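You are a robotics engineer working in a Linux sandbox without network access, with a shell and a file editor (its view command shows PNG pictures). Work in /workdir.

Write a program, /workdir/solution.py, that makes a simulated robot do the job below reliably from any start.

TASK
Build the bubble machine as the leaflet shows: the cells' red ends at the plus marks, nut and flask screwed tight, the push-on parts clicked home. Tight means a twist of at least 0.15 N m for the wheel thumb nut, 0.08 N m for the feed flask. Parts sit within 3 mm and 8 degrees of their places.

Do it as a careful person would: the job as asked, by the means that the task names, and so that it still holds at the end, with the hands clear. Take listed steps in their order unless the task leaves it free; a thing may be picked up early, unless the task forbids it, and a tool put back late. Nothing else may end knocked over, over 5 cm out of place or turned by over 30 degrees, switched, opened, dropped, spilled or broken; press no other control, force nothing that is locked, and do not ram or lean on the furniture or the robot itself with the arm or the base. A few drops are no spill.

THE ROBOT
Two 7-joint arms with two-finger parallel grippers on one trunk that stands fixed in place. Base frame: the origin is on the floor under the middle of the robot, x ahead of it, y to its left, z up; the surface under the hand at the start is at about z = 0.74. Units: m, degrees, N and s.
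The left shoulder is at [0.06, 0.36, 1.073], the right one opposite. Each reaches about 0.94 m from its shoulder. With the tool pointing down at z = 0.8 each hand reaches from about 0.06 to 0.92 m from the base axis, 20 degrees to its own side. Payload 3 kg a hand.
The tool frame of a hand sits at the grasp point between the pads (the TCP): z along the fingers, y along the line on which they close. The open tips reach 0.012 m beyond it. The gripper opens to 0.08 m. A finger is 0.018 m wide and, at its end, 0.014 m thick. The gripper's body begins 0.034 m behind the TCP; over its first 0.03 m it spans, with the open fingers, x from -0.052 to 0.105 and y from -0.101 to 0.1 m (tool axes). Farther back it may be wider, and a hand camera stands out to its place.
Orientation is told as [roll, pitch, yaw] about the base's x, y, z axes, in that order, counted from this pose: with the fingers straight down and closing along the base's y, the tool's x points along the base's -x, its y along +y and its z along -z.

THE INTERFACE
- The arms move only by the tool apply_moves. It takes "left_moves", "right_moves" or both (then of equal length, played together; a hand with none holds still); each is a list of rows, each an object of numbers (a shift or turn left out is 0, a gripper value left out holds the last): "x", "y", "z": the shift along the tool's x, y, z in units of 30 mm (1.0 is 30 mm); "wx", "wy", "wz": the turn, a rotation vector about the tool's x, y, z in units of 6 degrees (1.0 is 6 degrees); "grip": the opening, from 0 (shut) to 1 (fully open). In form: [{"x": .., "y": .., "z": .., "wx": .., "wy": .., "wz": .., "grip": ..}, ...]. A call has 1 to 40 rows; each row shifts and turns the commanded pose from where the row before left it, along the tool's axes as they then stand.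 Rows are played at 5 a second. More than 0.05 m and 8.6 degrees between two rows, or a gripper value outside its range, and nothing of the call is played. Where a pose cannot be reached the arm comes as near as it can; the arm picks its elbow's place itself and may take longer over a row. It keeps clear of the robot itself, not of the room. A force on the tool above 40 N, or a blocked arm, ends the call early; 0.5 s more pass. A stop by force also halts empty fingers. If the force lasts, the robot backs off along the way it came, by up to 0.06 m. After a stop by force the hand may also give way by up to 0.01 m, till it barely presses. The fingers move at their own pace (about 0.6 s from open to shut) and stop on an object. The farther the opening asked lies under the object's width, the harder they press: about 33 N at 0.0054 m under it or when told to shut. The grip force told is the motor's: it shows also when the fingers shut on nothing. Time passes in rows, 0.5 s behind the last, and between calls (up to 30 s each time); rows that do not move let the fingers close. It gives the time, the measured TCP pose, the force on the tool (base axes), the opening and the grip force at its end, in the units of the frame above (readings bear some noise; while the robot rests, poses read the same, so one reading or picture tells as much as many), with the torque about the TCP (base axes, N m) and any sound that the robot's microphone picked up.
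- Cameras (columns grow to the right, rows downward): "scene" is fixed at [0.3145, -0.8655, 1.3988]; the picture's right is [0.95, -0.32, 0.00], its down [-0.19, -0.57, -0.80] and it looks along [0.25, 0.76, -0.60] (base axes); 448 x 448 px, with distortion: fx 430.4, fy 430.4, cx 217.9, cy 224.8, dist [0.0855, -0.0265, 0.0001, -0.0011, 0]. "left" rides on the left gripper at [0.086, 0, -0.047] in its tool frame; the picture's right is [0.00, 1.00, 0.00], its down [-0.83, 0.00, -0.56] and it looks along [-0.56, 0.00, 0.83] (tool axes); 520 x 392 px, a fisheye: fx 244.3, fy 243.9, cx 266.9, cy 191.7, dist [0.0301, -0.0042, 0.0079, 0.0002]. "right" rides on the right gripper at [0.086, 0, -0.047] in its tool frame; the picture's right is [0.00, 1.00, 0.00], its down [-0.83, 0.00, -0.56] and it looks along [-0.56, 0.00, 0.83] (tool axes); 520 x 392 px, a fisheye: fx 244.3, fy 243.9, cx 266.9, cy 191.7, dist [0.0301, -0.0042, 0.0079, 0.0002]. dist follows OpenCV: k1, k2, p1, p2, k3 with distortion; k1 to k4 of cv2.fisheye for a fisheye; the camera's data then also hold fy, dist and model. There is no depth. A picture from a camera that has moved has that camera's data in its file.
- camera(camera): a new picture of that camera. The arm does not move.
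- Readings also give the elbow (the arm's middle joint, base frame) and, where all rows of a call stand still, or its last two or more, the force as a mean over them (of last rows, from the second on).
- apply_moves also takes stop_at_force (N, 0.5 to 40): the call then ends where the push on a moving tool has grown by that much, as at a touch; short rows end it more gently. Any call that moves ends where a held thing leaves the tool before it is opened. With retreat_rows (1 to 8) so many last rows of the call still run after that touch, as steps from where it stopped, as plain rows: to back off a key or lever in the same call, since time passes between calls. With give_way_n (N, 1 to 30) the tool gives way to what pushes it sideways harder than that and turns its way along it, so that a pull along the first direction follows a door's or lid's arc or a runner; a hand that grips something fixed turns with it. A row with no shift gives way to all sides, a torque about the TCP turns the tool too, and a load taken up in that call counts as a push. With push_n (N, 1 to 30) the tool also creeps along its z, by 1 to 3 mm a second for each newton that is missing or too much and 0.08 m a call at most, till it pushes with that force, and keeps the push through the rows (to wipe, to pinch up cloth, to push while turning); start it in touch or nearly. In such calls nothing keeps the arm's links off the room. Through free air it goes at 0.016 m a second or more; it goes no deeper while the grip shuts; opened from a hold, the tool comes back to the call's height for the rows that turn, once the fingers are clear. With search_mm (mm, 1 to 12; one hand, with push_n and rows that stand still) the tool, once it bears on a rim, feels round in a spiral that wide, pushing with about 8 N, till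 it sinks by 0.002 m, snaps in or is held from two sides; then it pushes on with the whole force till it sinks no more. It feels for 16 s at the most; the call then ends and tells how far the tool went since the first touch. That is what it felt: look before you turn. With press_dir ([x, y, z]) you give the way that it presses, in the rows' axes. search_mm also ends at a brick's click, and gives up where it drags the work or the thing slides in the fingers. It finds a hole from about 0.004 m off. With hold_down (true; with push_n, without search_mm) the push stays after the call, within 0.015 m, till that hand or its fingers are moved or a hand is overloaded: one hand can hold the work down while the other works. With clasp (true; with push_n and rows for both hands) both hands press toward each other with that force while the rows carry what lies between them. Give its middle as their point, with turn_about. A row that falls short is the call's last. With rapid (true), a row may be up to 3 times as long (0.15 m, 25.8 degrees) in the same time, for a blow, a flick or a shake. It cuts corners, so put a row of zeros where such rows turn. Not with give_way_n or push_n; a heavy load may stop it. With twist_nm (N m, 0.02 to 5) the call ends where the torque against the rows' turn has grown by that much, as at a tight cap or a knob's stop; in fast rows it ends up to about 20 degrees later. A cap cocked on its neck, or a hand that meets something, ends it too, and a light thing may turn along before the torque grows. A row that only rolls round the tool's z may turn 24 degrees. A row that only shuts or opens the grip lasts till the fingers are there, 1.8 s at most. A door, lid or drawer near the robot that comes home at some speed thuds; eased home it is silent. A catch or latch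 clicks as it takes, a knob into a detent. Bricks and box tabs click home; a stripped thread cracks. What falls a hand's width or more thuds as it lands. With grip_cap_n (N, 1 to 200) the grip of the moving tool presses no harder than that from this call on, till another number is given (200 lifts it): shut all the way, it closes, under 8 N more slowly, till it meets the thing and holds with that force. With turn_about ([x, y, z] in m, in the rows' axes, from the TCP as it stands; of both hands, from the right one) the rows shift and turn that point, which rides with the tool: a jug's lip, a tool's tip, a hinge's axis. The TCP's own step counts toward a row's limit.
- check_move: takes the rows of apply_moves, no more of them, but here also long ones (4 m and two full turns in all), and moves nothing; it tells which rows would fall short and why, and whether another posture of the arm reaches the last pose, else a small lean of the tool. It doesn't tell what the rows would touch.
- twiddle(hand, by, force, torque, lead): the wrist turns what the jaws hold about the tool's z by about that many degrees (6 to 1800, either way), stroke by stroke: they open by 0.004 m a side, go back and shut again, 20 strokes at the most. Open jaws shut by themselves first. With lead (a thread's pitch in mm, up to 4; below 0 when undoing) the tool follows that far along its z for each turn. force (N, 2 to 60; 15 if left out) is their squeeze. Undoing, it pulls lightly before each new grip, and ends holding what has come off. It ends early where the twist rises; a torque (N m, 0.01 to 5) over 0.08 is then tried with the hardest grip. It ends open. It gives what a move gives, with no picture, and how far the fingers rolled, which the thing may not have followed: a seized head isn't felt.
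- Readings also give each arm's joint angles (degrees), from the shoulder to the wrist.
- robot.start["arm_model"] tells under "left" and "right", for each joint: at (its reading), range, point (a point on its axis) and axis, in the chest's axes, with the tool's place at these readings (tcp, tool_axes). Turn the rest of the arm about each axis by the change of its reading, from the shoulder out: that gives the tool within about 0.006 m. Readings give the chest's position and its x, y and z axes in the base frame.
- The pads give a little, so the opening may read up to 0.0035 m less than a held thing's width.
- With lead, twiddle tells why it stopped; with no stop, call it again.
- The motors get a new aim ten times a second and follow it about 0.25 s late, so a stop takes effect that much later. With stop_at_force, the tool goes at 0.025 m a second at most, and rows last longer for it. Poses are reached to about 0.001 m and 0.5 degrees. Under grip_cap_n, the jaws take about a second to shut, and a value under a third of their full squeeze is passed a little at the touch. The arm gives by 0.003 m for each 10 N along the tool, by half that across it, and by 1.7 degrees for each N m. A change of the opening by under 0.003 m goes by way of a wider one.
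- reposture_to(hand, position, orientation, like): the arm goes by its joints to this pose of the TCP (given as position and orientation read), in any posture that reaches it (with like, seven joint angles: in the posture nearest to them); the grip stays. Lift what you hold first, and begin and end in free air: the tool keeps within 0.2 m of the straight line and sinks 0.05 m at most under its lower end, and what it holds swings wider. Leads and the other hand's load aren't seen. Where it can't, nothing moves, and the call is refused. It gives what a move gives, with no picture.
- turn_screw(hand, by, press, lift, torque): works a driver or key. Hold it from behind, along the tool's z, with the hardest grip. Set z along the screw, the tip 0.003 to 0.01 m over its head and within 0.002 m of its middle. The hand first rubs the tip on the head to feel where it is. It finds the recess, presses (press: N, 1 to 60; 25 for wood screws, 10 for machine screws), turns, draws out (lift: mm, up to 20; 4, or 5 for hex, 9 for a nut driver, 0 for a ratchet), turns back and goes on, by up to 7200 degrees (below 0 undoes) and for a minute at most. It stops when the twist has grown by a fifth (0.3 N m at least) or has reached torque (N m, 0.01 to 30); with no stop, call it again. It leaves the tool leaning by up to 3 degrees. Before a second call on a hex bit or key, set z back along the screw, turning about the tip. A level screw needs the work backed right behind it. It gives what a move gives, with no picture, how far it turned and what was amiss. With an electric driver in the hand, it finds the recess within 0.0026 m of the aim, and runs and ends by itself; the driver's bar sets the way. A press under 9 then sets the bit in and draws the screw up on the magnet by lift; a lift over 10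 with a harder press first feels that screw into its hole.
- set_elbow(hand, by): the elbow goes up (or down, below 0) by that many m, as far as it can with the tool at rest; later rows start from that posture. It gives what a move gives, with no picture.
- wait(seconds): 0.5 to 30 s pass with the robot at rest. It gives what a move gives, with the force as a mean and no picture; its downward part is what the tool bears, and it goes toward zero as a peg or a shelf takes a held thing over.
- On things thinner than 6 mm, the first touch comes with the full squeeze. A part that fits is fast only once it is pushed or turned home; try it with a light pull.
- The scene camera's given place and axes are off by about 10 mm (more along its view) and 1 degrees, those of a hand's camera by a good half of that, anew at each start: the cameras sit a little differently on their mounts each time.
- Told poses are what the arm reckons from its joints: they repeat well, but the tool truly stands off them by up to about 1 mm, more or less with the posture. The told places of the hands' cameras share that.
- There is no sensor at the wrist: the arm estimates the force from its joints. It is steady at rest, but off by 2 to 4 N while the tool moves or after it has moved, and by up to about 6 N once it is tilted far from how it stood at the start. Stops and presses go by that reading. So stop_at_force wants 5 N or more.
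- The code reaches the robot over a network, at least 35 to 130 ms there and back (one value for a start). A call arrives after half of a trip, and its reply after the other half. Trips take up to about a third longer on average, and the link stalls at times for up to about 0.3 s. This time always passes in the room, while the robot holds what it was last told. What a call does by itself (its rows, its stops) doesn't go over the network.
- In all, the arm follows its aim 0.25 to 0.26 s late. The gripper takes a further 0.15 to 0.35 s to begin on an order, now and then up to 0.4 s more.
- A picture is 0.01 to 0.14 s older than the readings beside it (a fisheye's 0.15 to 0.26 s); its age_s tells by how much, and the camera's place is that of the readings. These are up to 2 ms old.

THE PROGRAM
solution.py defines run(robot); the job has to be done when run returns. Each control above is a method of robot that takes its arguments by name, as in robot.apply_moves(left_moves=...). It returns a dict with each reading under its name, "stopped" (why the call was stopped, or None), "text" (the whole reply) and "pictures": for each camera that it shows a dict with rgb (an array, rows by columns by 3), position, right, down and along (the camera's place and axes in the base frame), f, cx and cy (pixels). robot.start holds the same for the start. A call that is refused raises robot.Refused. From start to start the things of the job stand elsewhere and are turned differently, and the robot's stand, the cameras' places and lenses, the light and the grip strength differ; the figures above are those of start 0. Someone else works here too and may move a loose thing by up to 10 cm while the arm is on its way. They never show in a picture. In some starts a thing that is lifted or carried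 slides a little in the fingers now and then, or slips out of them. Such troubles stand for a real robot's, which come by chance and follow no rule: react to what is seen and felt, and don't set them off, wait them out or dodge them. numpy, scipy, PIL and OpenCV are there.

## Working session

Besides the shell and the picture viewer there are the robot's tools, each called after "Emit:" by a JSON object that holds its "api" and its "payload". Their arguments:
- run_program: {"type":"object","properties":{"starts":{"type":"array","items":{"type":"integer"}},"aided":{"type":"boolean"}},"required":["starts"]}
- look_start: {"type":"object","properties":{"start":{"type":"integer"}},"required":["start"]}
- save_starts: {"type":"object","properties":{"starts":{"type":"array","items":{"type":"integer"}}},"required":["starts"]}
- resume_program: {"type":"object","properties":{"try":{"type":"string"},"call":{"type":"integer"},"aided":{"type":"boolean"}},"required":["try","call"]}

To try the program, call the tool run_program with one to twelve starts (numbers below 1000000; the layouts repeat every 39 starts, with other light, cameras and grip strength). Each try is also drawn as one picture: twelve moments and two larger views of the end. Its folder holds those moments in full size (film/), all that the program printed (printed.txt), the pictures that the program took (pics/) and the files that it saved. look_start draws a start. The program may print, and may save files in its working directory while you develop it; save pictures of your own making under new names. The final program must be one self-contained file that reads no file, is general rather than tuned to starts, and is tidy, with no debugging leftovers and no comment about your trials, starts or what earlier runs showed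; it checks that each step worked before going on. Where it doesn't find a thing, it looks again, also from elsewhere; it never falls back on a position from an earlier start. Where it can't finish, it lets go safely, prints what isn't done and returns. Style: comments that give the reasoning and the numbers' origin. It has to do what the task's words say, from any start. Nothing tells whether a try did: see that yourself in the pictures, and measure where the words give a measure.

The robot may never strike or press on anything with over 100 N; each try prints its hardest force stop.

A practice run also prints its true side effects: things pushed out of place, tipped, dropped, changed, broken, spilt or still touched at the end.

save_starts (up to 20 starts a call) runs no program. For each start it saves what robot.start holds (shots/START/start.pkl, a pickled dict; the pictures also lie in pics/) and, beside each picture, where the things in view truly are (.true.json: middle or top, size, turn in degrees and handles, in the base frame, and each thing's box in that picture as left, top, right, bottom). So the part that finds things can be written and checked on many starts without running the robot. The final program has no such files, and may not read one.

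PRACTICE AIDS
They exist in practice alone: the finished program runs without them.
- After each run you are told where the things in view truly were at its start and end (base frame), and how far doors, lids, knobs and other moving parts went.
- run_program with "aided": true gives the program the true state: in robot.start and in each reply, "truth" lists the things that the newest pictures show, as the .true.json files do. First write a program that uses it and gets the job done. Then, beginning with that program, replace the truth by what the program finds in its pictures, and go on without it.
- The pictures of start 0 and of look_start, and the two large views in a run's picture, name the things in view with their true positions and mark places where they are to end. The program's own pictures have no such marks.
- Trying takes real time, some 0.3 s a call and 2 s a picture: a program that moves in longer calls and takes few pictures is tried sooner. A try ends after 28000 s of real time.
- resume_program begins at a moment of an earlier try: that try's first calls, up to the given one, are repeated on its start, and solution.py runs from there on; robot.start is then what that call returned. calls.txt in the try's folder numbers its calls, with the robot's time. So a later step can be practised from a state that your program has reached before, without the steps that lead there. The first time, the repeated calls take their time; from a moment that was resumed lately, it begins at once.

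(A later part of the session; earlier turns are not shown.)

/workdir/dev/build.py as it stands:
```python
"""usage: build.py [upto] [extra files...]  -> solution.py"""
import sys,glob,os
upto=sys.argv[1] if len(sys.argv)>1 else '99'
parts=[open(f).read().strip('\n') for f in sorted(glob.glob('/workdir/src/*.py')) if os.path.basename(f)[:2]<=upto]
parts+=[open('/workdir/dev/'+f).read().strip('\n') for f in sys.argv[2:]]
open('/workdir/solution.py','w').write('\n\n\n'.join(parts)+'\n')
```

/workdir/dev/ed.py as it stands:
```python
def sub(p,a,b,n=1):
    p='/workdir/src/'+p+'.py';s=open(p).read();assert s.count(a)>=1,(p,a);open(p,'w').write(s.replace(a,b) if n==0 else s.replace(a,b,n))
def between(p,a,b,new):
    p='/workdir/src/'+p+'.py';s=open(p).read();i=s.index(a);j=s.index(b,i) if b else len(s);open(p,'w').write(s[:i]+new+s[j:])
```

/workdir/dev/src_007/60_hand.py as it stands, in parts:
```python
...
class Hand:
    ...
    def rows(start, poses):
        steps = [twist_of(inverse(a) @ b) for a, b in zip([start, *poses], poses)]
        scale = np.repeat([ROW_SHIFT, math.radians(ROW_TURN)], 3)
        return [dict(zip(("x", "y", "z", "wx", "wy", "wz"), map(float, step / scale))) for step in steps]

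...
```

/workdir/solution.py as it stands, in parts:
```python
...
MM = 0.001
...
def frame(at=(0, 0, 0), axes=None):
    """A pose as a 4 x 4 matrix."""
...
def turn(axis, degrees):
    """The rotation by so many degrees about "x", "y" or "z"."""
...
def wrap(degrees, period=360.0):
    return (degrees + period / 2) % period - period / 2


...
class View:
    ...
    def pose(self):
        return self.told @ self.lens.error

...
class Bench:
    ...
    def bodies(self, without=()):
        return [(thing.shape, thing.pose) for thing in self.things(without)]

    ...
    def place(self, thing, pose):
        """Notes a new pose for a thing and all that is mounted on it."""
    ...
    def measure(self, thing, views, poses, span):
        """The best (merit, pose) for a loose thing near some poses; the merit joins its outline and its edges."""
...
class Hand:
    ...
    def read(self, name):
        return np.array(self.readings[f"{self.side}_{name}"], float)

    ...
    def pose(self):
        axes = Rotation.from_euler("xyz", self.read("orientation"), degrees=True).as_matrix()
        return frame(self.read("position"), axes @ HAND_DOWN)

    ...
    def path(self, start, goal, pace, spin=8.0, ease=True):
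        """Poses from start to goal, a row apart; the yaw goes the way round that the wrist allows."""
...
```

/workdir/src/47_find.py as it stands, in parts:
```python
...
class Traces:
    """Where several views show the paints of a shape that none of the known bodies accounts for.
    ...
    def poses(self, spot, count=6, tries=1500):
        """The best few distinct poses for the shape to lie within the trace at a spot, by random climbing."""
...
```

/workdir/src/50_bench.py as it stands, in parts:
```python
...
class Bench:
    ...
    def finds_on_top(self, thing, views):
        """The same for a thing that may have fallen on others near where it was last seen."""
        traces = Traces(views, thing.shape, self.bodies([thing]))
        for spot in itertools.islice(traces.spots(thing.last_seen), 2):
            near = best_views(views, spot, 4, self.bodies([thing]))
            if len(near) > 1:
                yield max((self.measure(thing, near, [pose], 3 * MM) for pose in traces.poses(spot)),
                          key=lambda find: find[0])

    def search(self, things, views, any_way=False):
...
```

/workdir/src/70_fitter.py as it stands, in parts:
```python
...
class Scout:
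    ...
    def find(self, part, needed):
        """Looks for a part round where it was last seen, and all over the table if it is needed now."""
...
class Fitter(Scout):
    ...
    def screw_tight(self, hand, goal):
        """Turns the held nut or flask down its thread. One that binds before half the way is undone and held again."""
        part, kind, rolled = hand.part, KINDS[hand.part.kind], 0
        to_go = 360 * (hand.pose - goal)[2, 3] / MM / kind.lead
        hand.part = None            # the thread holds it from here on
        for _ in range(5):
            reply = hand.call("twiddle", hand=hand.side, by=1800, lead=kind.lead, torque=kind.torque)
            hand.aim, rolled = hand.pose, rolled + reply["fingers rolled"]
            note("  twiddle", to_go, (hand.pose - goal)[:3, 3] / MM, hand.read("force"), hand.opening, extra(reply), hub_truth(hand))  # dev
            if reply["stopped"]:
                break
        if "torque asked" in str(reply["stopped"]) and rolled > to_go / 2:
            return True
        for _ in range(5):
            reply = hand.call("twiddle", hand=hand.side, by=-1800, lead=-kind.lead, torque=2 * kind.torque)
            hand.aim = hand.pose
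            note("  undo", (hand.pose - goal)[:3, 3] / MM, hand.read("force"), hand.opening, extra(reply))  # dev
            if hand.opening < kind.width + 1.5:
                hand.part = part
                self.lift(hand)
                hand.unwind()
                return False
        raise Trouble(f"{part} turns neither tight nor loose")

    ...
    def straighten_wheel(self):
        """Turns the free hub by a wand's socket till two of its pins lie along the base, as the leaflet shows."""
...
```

```bash
cd /workdir && python - <<'E'
import sys;sys.path.insert(0,'/workdir/dev')
from ed import *
sub('50_bench','''            if len(near) > 1:
                yield max((self.measure(thing, near, [pose], 3 * MM) for pose in traces.poses(spot)),
                          key=lambda find: find[0])
''','''            if len(near) > 1:
                yield max((self.measure(thing, near, [way], 3 * MM) for pose in traces.poses(spot)
                           for way in (pose, pose @ end_over_end)), key=lambda find: find[0])
''')
sub('50_bench','''        traces = Traces(views, thing.shape, self.bodies([thing]))
''','''        traces = Traces(views, thing.shape, self.bodies([thing]))
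        end_over_end = frame(thing.shape.middle, turn("x", 180)) @ frame(-thing.shape.middle)
''')
sub('70_fitter','''        hand.part = None            # the thread holds it from here on
''','''        to_go *= dev_undo(part)  # dev
        hand.part = None            # the thread holds it from here on
''')
E
cat > dev/rec.py <<'E'
import pickle as _pk
import random as _rnd
DEV=dict(drop=0.0,undo=False,armed=None,dropped=set(),undone=set())
class Recorder:
    """development only: logs every call and reply"""
    def __init__(s,robot):
        s._r=robot;s.Refused=robot.Refused;s.start=robot.start;s._f=open('log.pkl','wb');s._put('start',{},robot.start)
        DEV['rng']=_rnd.Random(str(robot.start['left_position'])+str(robot.start['pictures']['left']['f'])+str(DEV.get('salt')));DEV['aided']='truth' in robot.start;DEV['mode']=DEV['rng'].randrange(12)
    def _put(s,name,kw,r):
        r=dict(r)
        if r.get('pictures'): r['pictures']={c:{k:v for k,v in p.items() if k!='rgb'} for c,p in r['pictures'].items()}
        _pk.dump((name,kw,r),s._f);s._f.flush()
    def __getattr__(s,name):
        def call(**kw):
            a=DEV['armed'];hit=False
            if a and a[0].part is not a[2]: a=DEV['armed']=None
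            if a and name=='apply_moves' and a[0].side+'_moves' in kw and 'push_n' not in kw:
                key=a[0].side+'_moves';rows=[dict(r) for r in kw[key]];i=a[1];a[1]-=len(rows)
                if i<len(rows):
                    i=min(i,30);rows=(rows[:i+5]+[{} for _ in range(9)])[:i+9];rows[i]['grip']=min(1,(a[0].width+7)/80);rows[i+2]['grip']=0.
                    kw=dict(kw,**{key:rows});kw.pop('stop_at_force',None) if i==0 else 0;DEV['armed']=None;hit=True;DEV['dropped'].add(a[2])
            r=getattr(s._r,name)(**kw);Recorder.n=getattr(Recorder,"n",0)+1
            if hit and r['stopped'] and a[0].side+'_grasp_force' in r and abs(r[a[0].side+'_gripper_width']*1000-a[0].width)<1: hit=False
            if hit: r['text']+='\n(dev) the held thing left the tool';note('DROP',a[2].kind,np.array(r[a[0].side+'_position'])*1000)
            s._put(name,kw,r)
            if name=='camera': DEV['truth']=r.get('truth',[])
            return r
        return call
def arm_drop(hand):
    if hand.part not in DEV['dropped'] and DEV['rng'].random()<DEV['drop']: DEV['armed']=[hand,DEV['rng'].randrange(3,42),hand.part]
def hub_truth(hand):
    if not DEV['aided']: return ''
    hand.robot.camera(camera='scene');T={t['name']:t for t in DEV['truth']}
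    return 'hub %s'%wrap(T['wheel hub']['yaw']-T['machine base']['yaw'],60) if 'wheel hub' in T and 'machine base' in T else 'hub ?'
def dev_undo(part):
    if DEV['undo'] and part not in DEV['undone'] and DEV['mode']%4==['nut','flask'].index(part.kind): DEV['undone'].add(part);return 5
    return 1
def dev_skip(bench,step):
    kind,parent,seats=step;note('SKIP',kind)
    if not DEV['drop'] or kind in ('dish','gearbox','hub','arm'): return False
    part=min((p for p in bench.parts if p.kind==kind and p.loose),key=lambda p:p.pose is not None);n=min(seats)
    part.parent,part.number=parent,n;bench.place(part,parent.pose@seats[n]);return True
def dev_end(f):
    if DEV['undo']: f.straighten_wheel()
def _fmt(x):
    if isinstance(x,(float,np.floating)): return '%.2f'%x
    if isinstance(x,tuple): return ' '.join(map(_fmt,x))
    if isinstance(x,np.ndarray): return '['+' '.join('%.1f'%v if abs(x).max()>1.2 or len(x)!=3 else '%.2f'%v for v in x.ravel())+']'
    return str(x)
_NOTES=[]
def note(*a):
    if not _NOTES: _NOTES.append(open('notes.txt','w'))
    _NOTES[0].write('%3d '%getattr(Recorder,'n',0)+' '.join(map(_fmt,a))+'\n');_NOTES[0].flush()
def extra(r): return ' | '.join(l for l in r['text'].split('\n') if l and not l.startswith(('left_','right_','clock','chest')) and 'joints allow' not in l)
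E
echo "DEV.update(drop=0.3,undo=True,salt=1)" > dev/drops.py
python dev/build.py 99 rec.py drops.py && python - <<'E'
# poor man's pyflakes: names used but never bound
import ast,builtins
src=open('/workdir/solution.py').read();t=ast.parse(src);bound=set(dir(builtins))
for n in ast.walk(t):
    if isinstance(n,(ast.FunctionDef,ast.ClassDef)): bound.add(n.name)
    elif isinstance(n,ast.Name) and isinstance(n.ctx,ast.Store): bound.add(n.id)
    elif isinstance(n,ast.arg): bound.add(n.arg)
    elif isinstance(n,ast.alias): bound.add((n.asname or n.name).split('.')[0])
    elif isinstance(n,ast.ExceptHandler) and n.name: bound.add(n.name)
print({n.id for n in ast.walk(t) if isinstance(n,ast.Name) and n.id not in bound})
attrs={n.attr for n in ast.walk(t) if isinstance(n,ast.Attribute) and isinstance(n.ctx,ast.Store)}|bound
print(sorted({n.attr for n in ast.walk(t) if isinstance(n,ast.Attribute) and n.attr not in attrs and isinstance(n.value,ast.Name) and n.value.id in('self','hand','bench','part','errand','grasp','kind','stop','planner','aside','thing')}))
E
```

```text
set()
[]
```

```bash
cd /workdir && ls && wc -l src/* solution.py && ls runs | tail -20 && cat dev/drops.py && cat dev/build.py
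```

```text
dev
pics
runs
shots
solution.py
src
start0
v
    11 src/00_head.py
    77 src/10_geometry.py
   155 src/20_shapes.py
    22 src/30_paints.py
   103 src/35_models.py
   108 src/37_kinds.py
   178 src/40_view.py
   119 src/45_fit.py
   189 src/47_find.py
   205 src/50_bench.py
   176 src/60_hand.py
   289 src/65_plan.py
   469 src/70_fitter.py
  2184 solution.py
  4285 total
003_start0
004_start0
005_start16
005_start23
005_start3
005_start33
005_start8
005_start9
006_start9
007_start33
007_start9
008_start9
009_start0
009_start23
009_start6
009_start8
DEV.update(drop=0.3,undo=True,salt=1)
"""usage: build.py [upto] [extra files...]  -> solution.py"""
import sys,glob,os
upto=sys.argv[1] if len(sys.argv)>1 else '99'
parts=[open(f).read().strip('\n') for f in sorted(glob.glob('/workdir/src/*.py')) if os.path.basename(f)[:2]<=upto]
parts+=[open('/workdir/dev/'+f).read().strip('\n') for f in sys.argv[2:]]
open('/workdir/solution.py','w').write('\n\n\n'.join(parts)+'\n')
```

```bash
cd /workdir && cat src/70_fitter.py
```

```text
# ---------------------------------------------------------------- getting about and looking

class Scout:
    """The robot at its bench, as far as it travels and looks for things."""

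    def __init__(self, robot):
        readings = dict(robot.start)
        self.robot, self.bench = robot, Bench()
        self.hands = [Hand(robot, side, readings) for side in ("right", "left")]

    def route(self, hand, goal):
        """The two corners of a way to a goal: straight up, across at the least height that clears all, straight down."""
        start, points = hand.aim, self.bench.cloud()
        tree = KDTree(np.vstack([points, [9, 9, 9]]))

        def least_room(poses):
            # room() looks no farther than the fingertips, so it is asked 25 mm lower as well.
            rooms = [min(room(pose, points), room(raised(pose, -25 * MM), points) + 15) for pose in poses]
            if hand.part:
                rooms += [tree.query(carry(pose @ hand.hold, hand.part.shape.skin[::5]))[0].min() / MM for pose in poses]
            return min(rooms)

        # An empty hand stays over the tallest loose part, wherever that may have been put.
        lowest, found = max(start[2, 3], goal[2, 3], 0 if hand.part else TABLE_Z + 0.12), []
        for height in np.arange(lowest, max(lowest, 1.1) + MM, 0.015):
            corners = [hand.within_reach(raised(pose, height - pose[2, 3]), 5 * MM) for pose in (start, goal)]
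            found.append((least_room(hand.path(*corners, 0.015, 6, ease=False)), corners))
            if found[-1][0] > 20:
                break
        return max(found, key=lambda entry: entry[0])[1]

    def rest(self, hand):
        """Takes a hand high up to its own side, where it is out of the other's way."""
        pose = tool_pose((0.36, 0.56 * SIDES[hand.side], 1.06), 0)
        if gap(hand.aim, pose)[0] > 0.02:
            hand.move(*self.route(hand, pose), pose)

    def go(self, hand, goal, opening=None):
        """Travels to a pose. Among the things it comes down slowly, feeling for one that has been put in its way."""
        for other in self.hands:
            if other is not hand:
                self.rest(other)
        for _ in range(2):
            corners = self.route(hand, goal)
            low = goal[2, 3] < min(TABLE_Z + 0.17, corners[1][2, 3] - 5 * MM)
            reply = hand.move(*corners, *([] if low else [goal]), opening=opening)
            if not reply["stopped"]:
                hand.raise_elbow()
                if low and gap(hand.pose, corners[1])[0] < 4 * MM:
                    reply = hand.move(goal, pace=STEADY, stop_at_force=1.5 * TOUCH)
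            if reply["stopped"]:
                raise Trouble(f"the {hand.side} hand was {reply['stopped']}")
            if gap(hand.pose, goal)[0] < 4 * MM:
                return
            note("  short", gap(hand.pose, goal)[0] / MM, extra(reply), hand.read("joint angles"))  # dev
        raise Trouble(f"the {hand.side} hand couldn't reach its goal")

    def look_at(self, point, height=0.25, wrist=0.0, pitch=0.0, hand=None):
        """A view of a point of the table from a camera about so high over it, or from as near as the hand may go."""
        hand = hand or self.hands[int(point[1] > 0)]
        axes = tool_pose((0, 0, 0), hand.easy_yaw(np.array(point)) + SIDES[hand.side] * wrist, pitch)
        # The clear part of the picture has its middle 25 degrees from the tool's z.
        sight = axes[:3, :3] @ turn("y", -25) @ UP
        eye = np.array([*point[:2], TABLE_Z]) + sight * height / sight[2]
        pose = shifted(axes, eye - carry(axes, CAMERA_MOUNT[:3, 3]))
        pose[0, 3] = max(pose[0, 3], 0.3)           # clear of the robot's trunk
        points = self.bench.cloud()
        while room(raised(hand.within_reach(pose), -30 * MM), points) < 30:
            pose = raised(pose, 0.02)
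        self.go(hand, hand.within_reach(pose), FULL_OPENING)
        return hand.look()

    def survey(self):
        """Finds the base, calibrates both cameras on it, and finds the leaflet and the parts."""
        bench = self.bench
        views = [View(self.robot.start["pictures"][hand.side], hand.lens, hand.pose, hand.opening * MM)
                 for hand in self.hands]
        for point in ((0.62, -0.05), (0.5, -0.25), (0.5, 0.15), (0.8, -0.1)):
            views.append(self.look_at(point, 0.4, 0, hand=self.hands[0]))
            bench.base.pose = find_plate(views)
            if bench.base.pose is not None:
                break
        else:
            raise Trouble("the base wasn't found")
        bench.leaflet.pose = find_leaflet(views, bench.base.pose)
        for hand in self.hands:
            views += self.calibrate_camera(hand)
            for x, y in ((0.15, 0.2), (0.15, 0.42), (-0.1, 0.42), (-0.1, 0.2)):
                views.append(self.look_at(bench.base.pose[:2, 3] + (x, SIDES[hand.side] * y), 0.27, 45, hand=hand))
        bench.leaflet.pose = find_leaflet(views, bench.base.pose)
        bench.chart_top(views)
        bench.search(bench.parts, views)
        bench.search([part for part in bench.parts if part.pose is None], views, any_way=True)

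    def calibrate_camera(self, hand):
        """Looks at the base from four sides to find how the camera sits on the hand, and returns the views."""
        base = self.bench.base
        for _ in range(3):
            views = [self.look_at(base.pose[:2, 3], height, wrist, pitch, hand)
                     for height, wrist, pitch in ((0.22, -65, 0), (0.2, 0, 15), (0.26, 45, -15), (0.22, 95, 0))]
            pose = find_plate(views[1:2])
            pose, _ = calibrate(views, SHAPES["plate"], base.pose if pose is None else pose, (16, 12, 8, 5, 3, 2))
            pose, agreed = calibrate(views, base.shape, right_way_round(views, pose), (4, 3, 2, 2, 2))
            note("calibrated", hand.side, agreed, pose[:3, 3] / MM, yaw_of(pose), twist_of(hand.lens.error) / MM)  # dev
            if agreed > 0.6:
                base.pose = pose
                return views
            hand.lens.error = np.eye(4)
            pose = find_plate(views[-1:])
            base.pose = base.pose if pose is None else pose
        raise Trouble(f"the {hand.side} camera couldn't be calibrated")

    def find_base(self):
        """Finds the base again after it has been moved, with all that is mounted on it."""
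        bench, base = self.bench, self.bench.base
        for wrist in (0, 80, -60):
            views = [self.look_at(base.middle, 0.33, wrist + more) for more in (0, 40)]
            flat = upright(*base.pose[:2, 3], TABLE_Z, yaw_of(base.pose))
            pose = match(views, SHAPES["plate"], [flat @ upright(0, 0, 0, yaw) for yaw in range(-45, 46, 3)], 0.12)[1]
            before = base.pose
            bench.place(base, fit(views, SHAPES["plate"], pose, FLAT, reaches=(8, 5, 3, 2))[0])
            if bench.measure_base(views[-1]):
                base.last_seen = None
                return
            bench.place(base, before)
        raise Trouble("the base wasn't found again")

    def look_round(self, point, wrists):
        """Views of a point from several sides, as far as a hand gets there; things that have gone are noticed."""
        views = []
        for wrist in wrists:
            try:
                views.append(self.look_at(point, 0.25, wrist))
                self.bench.notice(views[-1])
            except Trouble as trouble:
                print(f"{trouble}; looking from elsewhere")
        return views

    def find(self, part, needed):
        """Looks for a part round where it was last seen, and all over the table if it is needed now."""
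        rounds = [] if part.last_seen is None else [[(part.last_seen, (-50, 70))], [(part.last_seen, (10, -110, 120))]]
        if needed:
            rounds += [[((x, side * y), (wrist,)) for x, y, wrist in ((0.35, 0.15, 100), (0.35, 0.5, -30),
                                                                      (0.6, 0.58, 100), (0.85, 0.4, -30),
                                                                      (0.85, 0.1, 100), (0.6, 0.3, -30))]
                       for side in (-1, 1)]
        views = []
        for lookouts in rounds:
            views += [view for point, wrists in lookouts for view in self.look_round(point, wrists)]
            if views:
                self.bench.search([part], views, any_way=True)
            if part.pose is not None:
                return
        part.last_seen = None


# ---------------------------------------------------------------- the work

class Fitter(Scout):
    """The robot at its bench, as it takes parts and mounts them."""

    def check_hold(self, hand, view):
        """Measures how the held part lies in the fingers, and returns whether the view shows that clearly.

        A slide along the fingers looks much like a shift toward the camera, so it is believed only where it is large.
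        """
        shape, others, held, axes = hand.part.shape, self.bench.bodies(), view.tool @ hand.hold, view.tool[:3, :3]
        pose, agreed = max((fit([view], shape, shifted(held, slide * MM * axes[:, 2]), ALL_SIX, others,
                                (5, 3, 2, 2, 2, 2), axes, ((2 * MM, 0.3 * MM, 3 * MM), (0.005, 0.05, 0.05)))
                            for slide in (0, 3, 6)), key=lambda found: agreement_at([view], shape, found[0], others))
        slide = (carry(pose, shape.middle) - carry(held, shape.middle)) @ axes[:, 2]
        swing = math.degrees(twist_of(pose @ inverse(held))[3:] @ axes[:, 1])
        if abs(slide) < 1.2 * MM and abs(swing) < 1.5:
            pose, agreed = fit([view], shape, held, ALL_SIX, others, (5, 3, 2, 2), axes,
                               ((2 * MM, 0.3 * MM, 0.4 * MM), (0.005, 0.01, 0.05)))
        note("  hold", agreed, slide / MM, swing, twist_of(inverse(view.tool) @ pose @ inverse(hand.hold)) / MM, hand.opening)  # dev
        if agreed > 0.3:
            hand.hold = inverse(view.tool) @ pose
        return agreed > 0.3

    def take(self, errand):
        """Looks at a part from close by and grips it."""
        hand, part, grasp, bench = errand.hand, errand.part, errand.grasp, self.bench
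        planned = part.pose
        behind = max(0.045, 0.03 - carry(grasp.hold, part.shape.crease_points)[:, 2].min())
        self.go(hand, backed(errand.take.tool, behind), errand.take.opening)
        view = hand.look()
        merit, pose = bench.measure(part, [view], [planned], 0.012)
        note("  hover", merit, misfit(part.kind, pose, planned))  # dev
        if merit < 0.45:
            part.lose()
            raise Trouble(f"{part} isn't where it was")
        part.pose = pose
        if bench.notice(view) or np.linalg.norm(misfit(part.kind, pose, planned)[0]) > 5:
            raise Trouble(f"things have been moved round {part}")
        tool = pose @ inverse(planned) @ errand.take.tool
        part.lose()
        hand.move(backed(tool, behind - 0.01), pace=GENTLE)
        if hand.feel(tool)["stopped"] and gap(hand.pose, tool)[0] > 2.5 * MM:
            raise Trouble(f"the fingers met something on their way down to {part}")
        hand.play([hand.aim], 0.0, grip_cap_n=KINDS[part.kind].squeeze)
        note("  grip", hand.opening, hand.read("grasp_force"), twist_of(inverse(tool) @ hand.pose) / MM)  # dev
        # The pads give by up to 3.5 mm, and foam by some more.
        if not max(1, grasp.width - 5) < hand.opening < grasp.width + 1.5:
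            hand.play([hand.aim], errand.take.opening)
            raise Trouble(f"the fingers didn't close on {part}")
        # Closing fingers bring the part to their middle and square to their pads.
        hand.part, hand.width = part, hand.opening
        hand.hold = shifted(grasp.hold, (inverse(hand.pose) @ tool)[:3, 3] * (1, 0, 1))
        arm_drop(hand)  # dev

    def lift(self, hand):
        """Lifts the held part gently, out of whatever it stands in."""
        reply = hand.move(raised(hand.aim, (KINDS[hand.part.kind].depth + 14) * MM), pace=2 * GENTLE)
        if reply["stopped"]:
            raise Trouble(f"the {hand.side} hand was {reply['stopped']}")

    def let_go(self, hand, opening):
        """Opens the fingers and draws them back."""
        hand.part = None
        hand.play([hand.aim], opening)
        hand.move(backed(hand.aim, 0.045), pace=STEADY)

    def set_down(self, errand):
        """Sets the held part down on the table, by feel."""
        hand, part = errand.hand, errand.part
        self.lift(hand)
        self.go(hand, raised(errand.end @ inverse(hand.hold), 0.03))
        view = hand.look()
        self.bench.notice(view, hand.load)
        clear = self.check_hold(hand, view)
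        hand.feel(raised(errand.end @ inverse(hand.hold), -5 * MM))
        height = (hand.pose @ hand.hold - errand.end)[2, 3]
        note("  set down", (hand.pose @ hand.hold - errand.end)[:3, 3] / MM)  # dev
        part.pose = errand.end
        if errand.grasp.released is not errand.grasp.rest or not clear or abs(height) > 2.5 * MM:
            part.lose()
        self.let_go(hand, errand.leave.opening)

    def line_up(self, hand, parent, seat):
        """Brings the held part over its seat and measures both there."""
        bench, over = self.bench, (KINDS[hand.part.kind].depth + 14) * MM
        self.lift(hand)
        self.go(hand, raised(parent.pose @ seat @ inverse(hand.hold), over))
        view = hand.look()
        if not bench.measure_base(view, hand.load):
            bench.base.last_seen = bench.base.middle
            raise Trouble("the base isn't where it was")
        if not self.check_hold(hand, view):
            raise Trouble(f"{hand.part} has turned in the fingers")
        if parent is not bench.base:
            bench.measure_mounted(parent, view, hand.load)

    def slide_home(self, hand, goal):
        """Lowers the held part into its seat and returns whether it went home; a screwed one only meets its thread."""
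        kind = KINDS[hand.part.kind]

        def home():
            return (hand.pose - goal)[2, 3] / MM < (kind.depth - 4 if kind.torque else 2.5)

        def clicked(reply):
            note("   ", (hand.pose - goal)[:3, 3] / MM, hand.read("force"), extra(reply)[:70])  # dev
            return kind.snaps and ("snap" in reply["text"] or "click" in reply["text"])

        if hand.aim[2, 3] > goal[2, 3] + (kind.depth + 8) * MM:
            hand.move(raised(goal, (kind.depth + 8) * MM), raised(goal, (kind.depth + 4) * MM), pace=GENTLE)
        done = clicked(hand.feel(raised(goal, -3 * MM)))
        if kind.snaps and not done:
            done = clicked(hand.press(14))
        if not done and not home():
            done = clicked(hand.press(14 if kind.snaps else 8, search_mm=3))
        if kind.snaps and not done:
            done = clicked(hand.press(25))
        return done or home()

    def screw_tight(self, hand, goal):
        """Turns the held nut or flask down its thread. One that binds before half the way is undone and held again."""
        part, kind, rolled = hand.part, KINDS[hand.part.kind], 0
        to_go = 360 * (hand.pose - goal)[2, 3] / MM / kind.lead
        to_go *= dev_undo(part)  # dev
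        hand.part = None            # the thread holds it from here on
        for _ in range(5):
            reply = hand.call("twiddle", hand=hand.side, by=1800, lead=kind.lead, torque=kind.torque)
            hand.aim, rolled = hand.pose, rolled + reply["fingers rolled"]
            note("  twiddle", to_go, (hand.pose - goal)[:3, 3] / MM, hand.read("force"), hand.opening, extra(reply), hub_truth(hand))  # dev
            if reply["stopped"]:
                break
        if "torque asked" in str(reply["stopped"]) and rolled > to_go / 2:
            return True
        for _ in range(5):
            reply = hand.call("twiddle", hand=hand.side, by=-1800, lead=-kind.lead, torque=2 * kind.torque)
            hand.aim = hand.pose
            note("  undo", (hand.pose - goal)[:3, 3] / MM, hand.read("force"), hand.opening, extra(reply))  # dev
            if hand.opening < kind.width + 1.5:
                hand.part = part
                self.lift(hand)
                hand.unwind()
                return False
        raise Trouble(f"{part} turns neither tight nor loose")

    def mount(self, errand):
        """Puts the held part on its seat, lets go and checks by a picture that it sits there."""
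        hand, part, bench = errand.hand, errand.part, self.bench
        kind, (_, parent, _) = KINDS[part.kind], bench.open_step()
        seat = inverse(parent.pose) @ errand.end
        # One that has dropped into its seat may have caught there, so it isn't pulled out but only pushed home.
        off, turned = misfit(part.kind, hand.pose @ hand.hold, errand.end)
        in_seat = math.hypot(*off[:2]) < 2 and off[2] < kind.depth - 4 and turned < 6
        if in_seat:
            seat = min(seat @ repeats(part.kind), key=lambda same: gap(parent.pose @ same, hand.pose @ hand.hold)[1])
        for attempt in range(3):
            if attempt or not in_seat:
                self.line_up(hand, parent, seat)
            goal = parent.pose @ seat @ inverse(hand.hold)
            if self.slide_home(hand, goal) and (not kind.torque or self.screw_tight(hand, goal)):
                break
        else:
            raise Trouble(f"{part} wouldn't go home")
        part.parent, part.number = parent, errand.number
        bench.place(part, parent.pose @ seat)
        self.let_go(hand, errand.leave.opening)
        if kind.torque:
            hand.unwind()
        view = hand.look()
        bench.measure_base(view)
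        if parent is not bench.base:
            bench.measure_mounted(parent, view)
        if not bench.sits_right(part, [view]):
            self.inspect(part)

    def inspect(self, part):
        """Looks at a mounted part from three sides. If it isn't on its seat, it counts as loose again."""
        views = self.look_round(part.middle, (-50, 10, 70))
        if views and not self.bench.sits_right(part, views):
            print(f"{part} doesn't sit right")
            note("UNMOUNT", part.kind)  # dev
            part.lose()

    def straighten_wheel(self):
        """Turns the free hub by a wand's socket till two of its pins lie along the base, as the leaflet shows."""
        bench, hub = self.bench, self.bench.named("hub")
        # The pads keep outside the nut's flange, which covers the inner third of the sockets.
        grasps = [Grasp(inverse(tool_pose((10 * MM, 0, 14 * MM), yaw)), KINDS["wand"].width) for yaw in (0, 180)]
        for _ in range(3):
            view = self.look_at(hub.middle, 0.24)
            if bench.measure_base(view):
                bench.measure_mounted(hub, view)
            turned = wrap(yaw_of(inverse(bench.base.pose) @ hub.pose), 60)
            note("wheel", turned, hub_truth(self.hands[0]))  # dev
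            if abs(turned) < 3:
                return
            planners = [Planner(self.hands, bench, part) for part in bench.parts if part.kind == "wand"]
            stop, hand = min(((planner.best_stop(hand, planner.part.pose, grasp, LEAVING), hand)
                              for planner, hand, grasp in itertools.product(planners, self.hands, grasps)),
                             key=lambda option: option[0].cost)
            if stop.cost == math.inf:
                raise Trouble("no hand reaches the wheel")
            self.go(hand, backed(stop.tool, 0.03), stop.opening)
            if not hand.feel(stop.tool)["stopped"]:
                hand.play([hand.aim], 0.0, grip_cap_n=12)
                arc = [hub.pose @ upright(0, 0, 0, -share * turned) for share in np.linspace(0, 1, 5)[1:]]
                reply = hand.move(*(pose @ inverse(hub.pose) @ stop.tool for pose in arc), pace=MM, stop_at_force=TOUCH)
                note("  turned", extra(reply), hand.read("force"), hand.opening)  # dev
                bench.place(hub, arc[-1])
            self.let_go(hand, stop.opening)

    def recover(self, errand):
        """After trouble: sets down a part that is still held, and lifts the hand clear."""
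        hand = errand.hand
        for _ in range(2):
            try:
                hand.call("wait", seconds=1.0)
                hand.aim = hand.pose
                if hand.part:
                    planner = Planner(self.hands, self.bench, hand.part)
                    for aside in by_cost(planner.set_downs(hand, errand.grasp, errand.take)):
                        if not aside.leave.blockers:
                            return self.set_down(aside)
                break
            except Trouble as trouble:
                print(trouble)
                note("TROUBLE 2", trouble)  # dev
        self.free(hand)

    def free(self, hand):
        """Lifts a hand clear. What is still between its fingers is first set down on whatever is below."""
        hand.aim = hand.pose
        if hand.opening > 1 and hand.read("grasp_force") > 5:
            if hand.part:
                hand.part.lose(hand.pose[:3, 3])
            hand.part = None
            hand.feel(raised(hand.aim, TABLE_Z + FINGERTIPS * MM - hand.aim[2, 3]))
            hand.play([hand.aim], hand.opening + LEAVING[1])
        hand.move(backed(hand.aim, 0.045), pace=STEADY)

    def carry_out(self, errand):
        """Runs an errand, and puts things in order again if it goes wrong."""
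        note(errand.part.kind, "RELAY" if errand.number is None else "mount", errand.hand.side, errand.take.cost, errand.leave.cost, errand.take.opening, errand.leave.opening, errand.take.tool[:3, 3] / MM, errand.leave.tool[:3, 3] / MM, 180 - lean_of(errand.take.tool), 180 - lean_of(errand.leave.tool), errand.grasp.width, lean_of(errand.grasp.released), lean_of(errand.grasp.rest))  # dev
        try:
            self.take(errand)
            (self.set_down if errand.number is None else self.mount)(errand)
        except Trouble as trouble:
            print(f"{trouble}; trying again")
            note("TROUBLE", trouble)  # dev
            self.recover(errand)

    def choose_errand(self, kind, parent, seats, foresee):
        """The next errand of a step. Parts that lie on the machine go first, then those that it would grow over."""
        bench = self.bench
        seats = {number: parent.pose @ seat for number, seat in seats.items()}
        for part in bench.strays() + (in_shadow(self.hands, bench) if foresee else []):
            errand = next_errand(self.hands, bench, [part], seats if part.kind == kind else None)
            if errand:
                return errand
        return next_errand(self.hands, bench, [part for part in bench.parts if part.kind == kind and part.loose], seats)

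    def build(self):
        """Works through the leaflet's steps. Each part gets a few tries to spare for detours and mishaps."""
        bench, tries = self.bench, collections.Counter()
        while step := bench.open_step():
            kind, _, seats = step
            tries[kind, len(seats)] += 1
            if tries[kind, len(seats)] > 12:
                if dev_skip(bench, step): continue  # dev
                raise Trouble(f"{bench.named(kind)} couldn't be mounted")
            try:
                if bench.base.last_seen is not None:
                    self.find_base()
                for part in bench.parts:
                    if part.pose is None:
                        self.find(part, needed=part.kind == kind)
                if kind == "nut":
                    self.straighten_wheel()
                # Gearbox and hub are where the machine grows higher and wider than the hand's body passes.
                errand = self.choose_errand(*step, foresee=kind in ("gearbox", "hub") and tries[kind, 1] < 6)
                if errand is None:
                    # What can't be taken as it is thought to lie gets another look.
                    tries[kind, len(seats)] += 3
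                    note("NO ERRAND", kind)  # dev
                    for part in bench.things():
                        if part.kind == kind and part.loose:
                            part.lose()
                else:
                    self.carry_out(errand)
            except Trouble as trouble:
                print(f"{trouble}; trying again")
                note("TROUBLE 3", trouble)  # dev
                for hand in self.hands:
                    self.free(hand)
        dev_end(self)  # dev

    def leave(self):
        """Takes both hands out of the way, empty."""
        for hand in self.hands:
            self.free(hand)
            self.rest(hand)


def run(robot):
    robot = Recorder(robot)  # dev
    fitter = Fitter(robot)
    try:
        fitter.survey()
        fitter.build()
    except (Trouble, robot.Refused) as trouble:
        print(f"Stopped: {trouble}")
    fitter.leave()
    undone = [KINDS[part.kind].name for part in fitter.bench.parts if part.loose]
    print(f"Not mounted: {', '.join(undone)}." if undone else "The bubble machine is built.")
```

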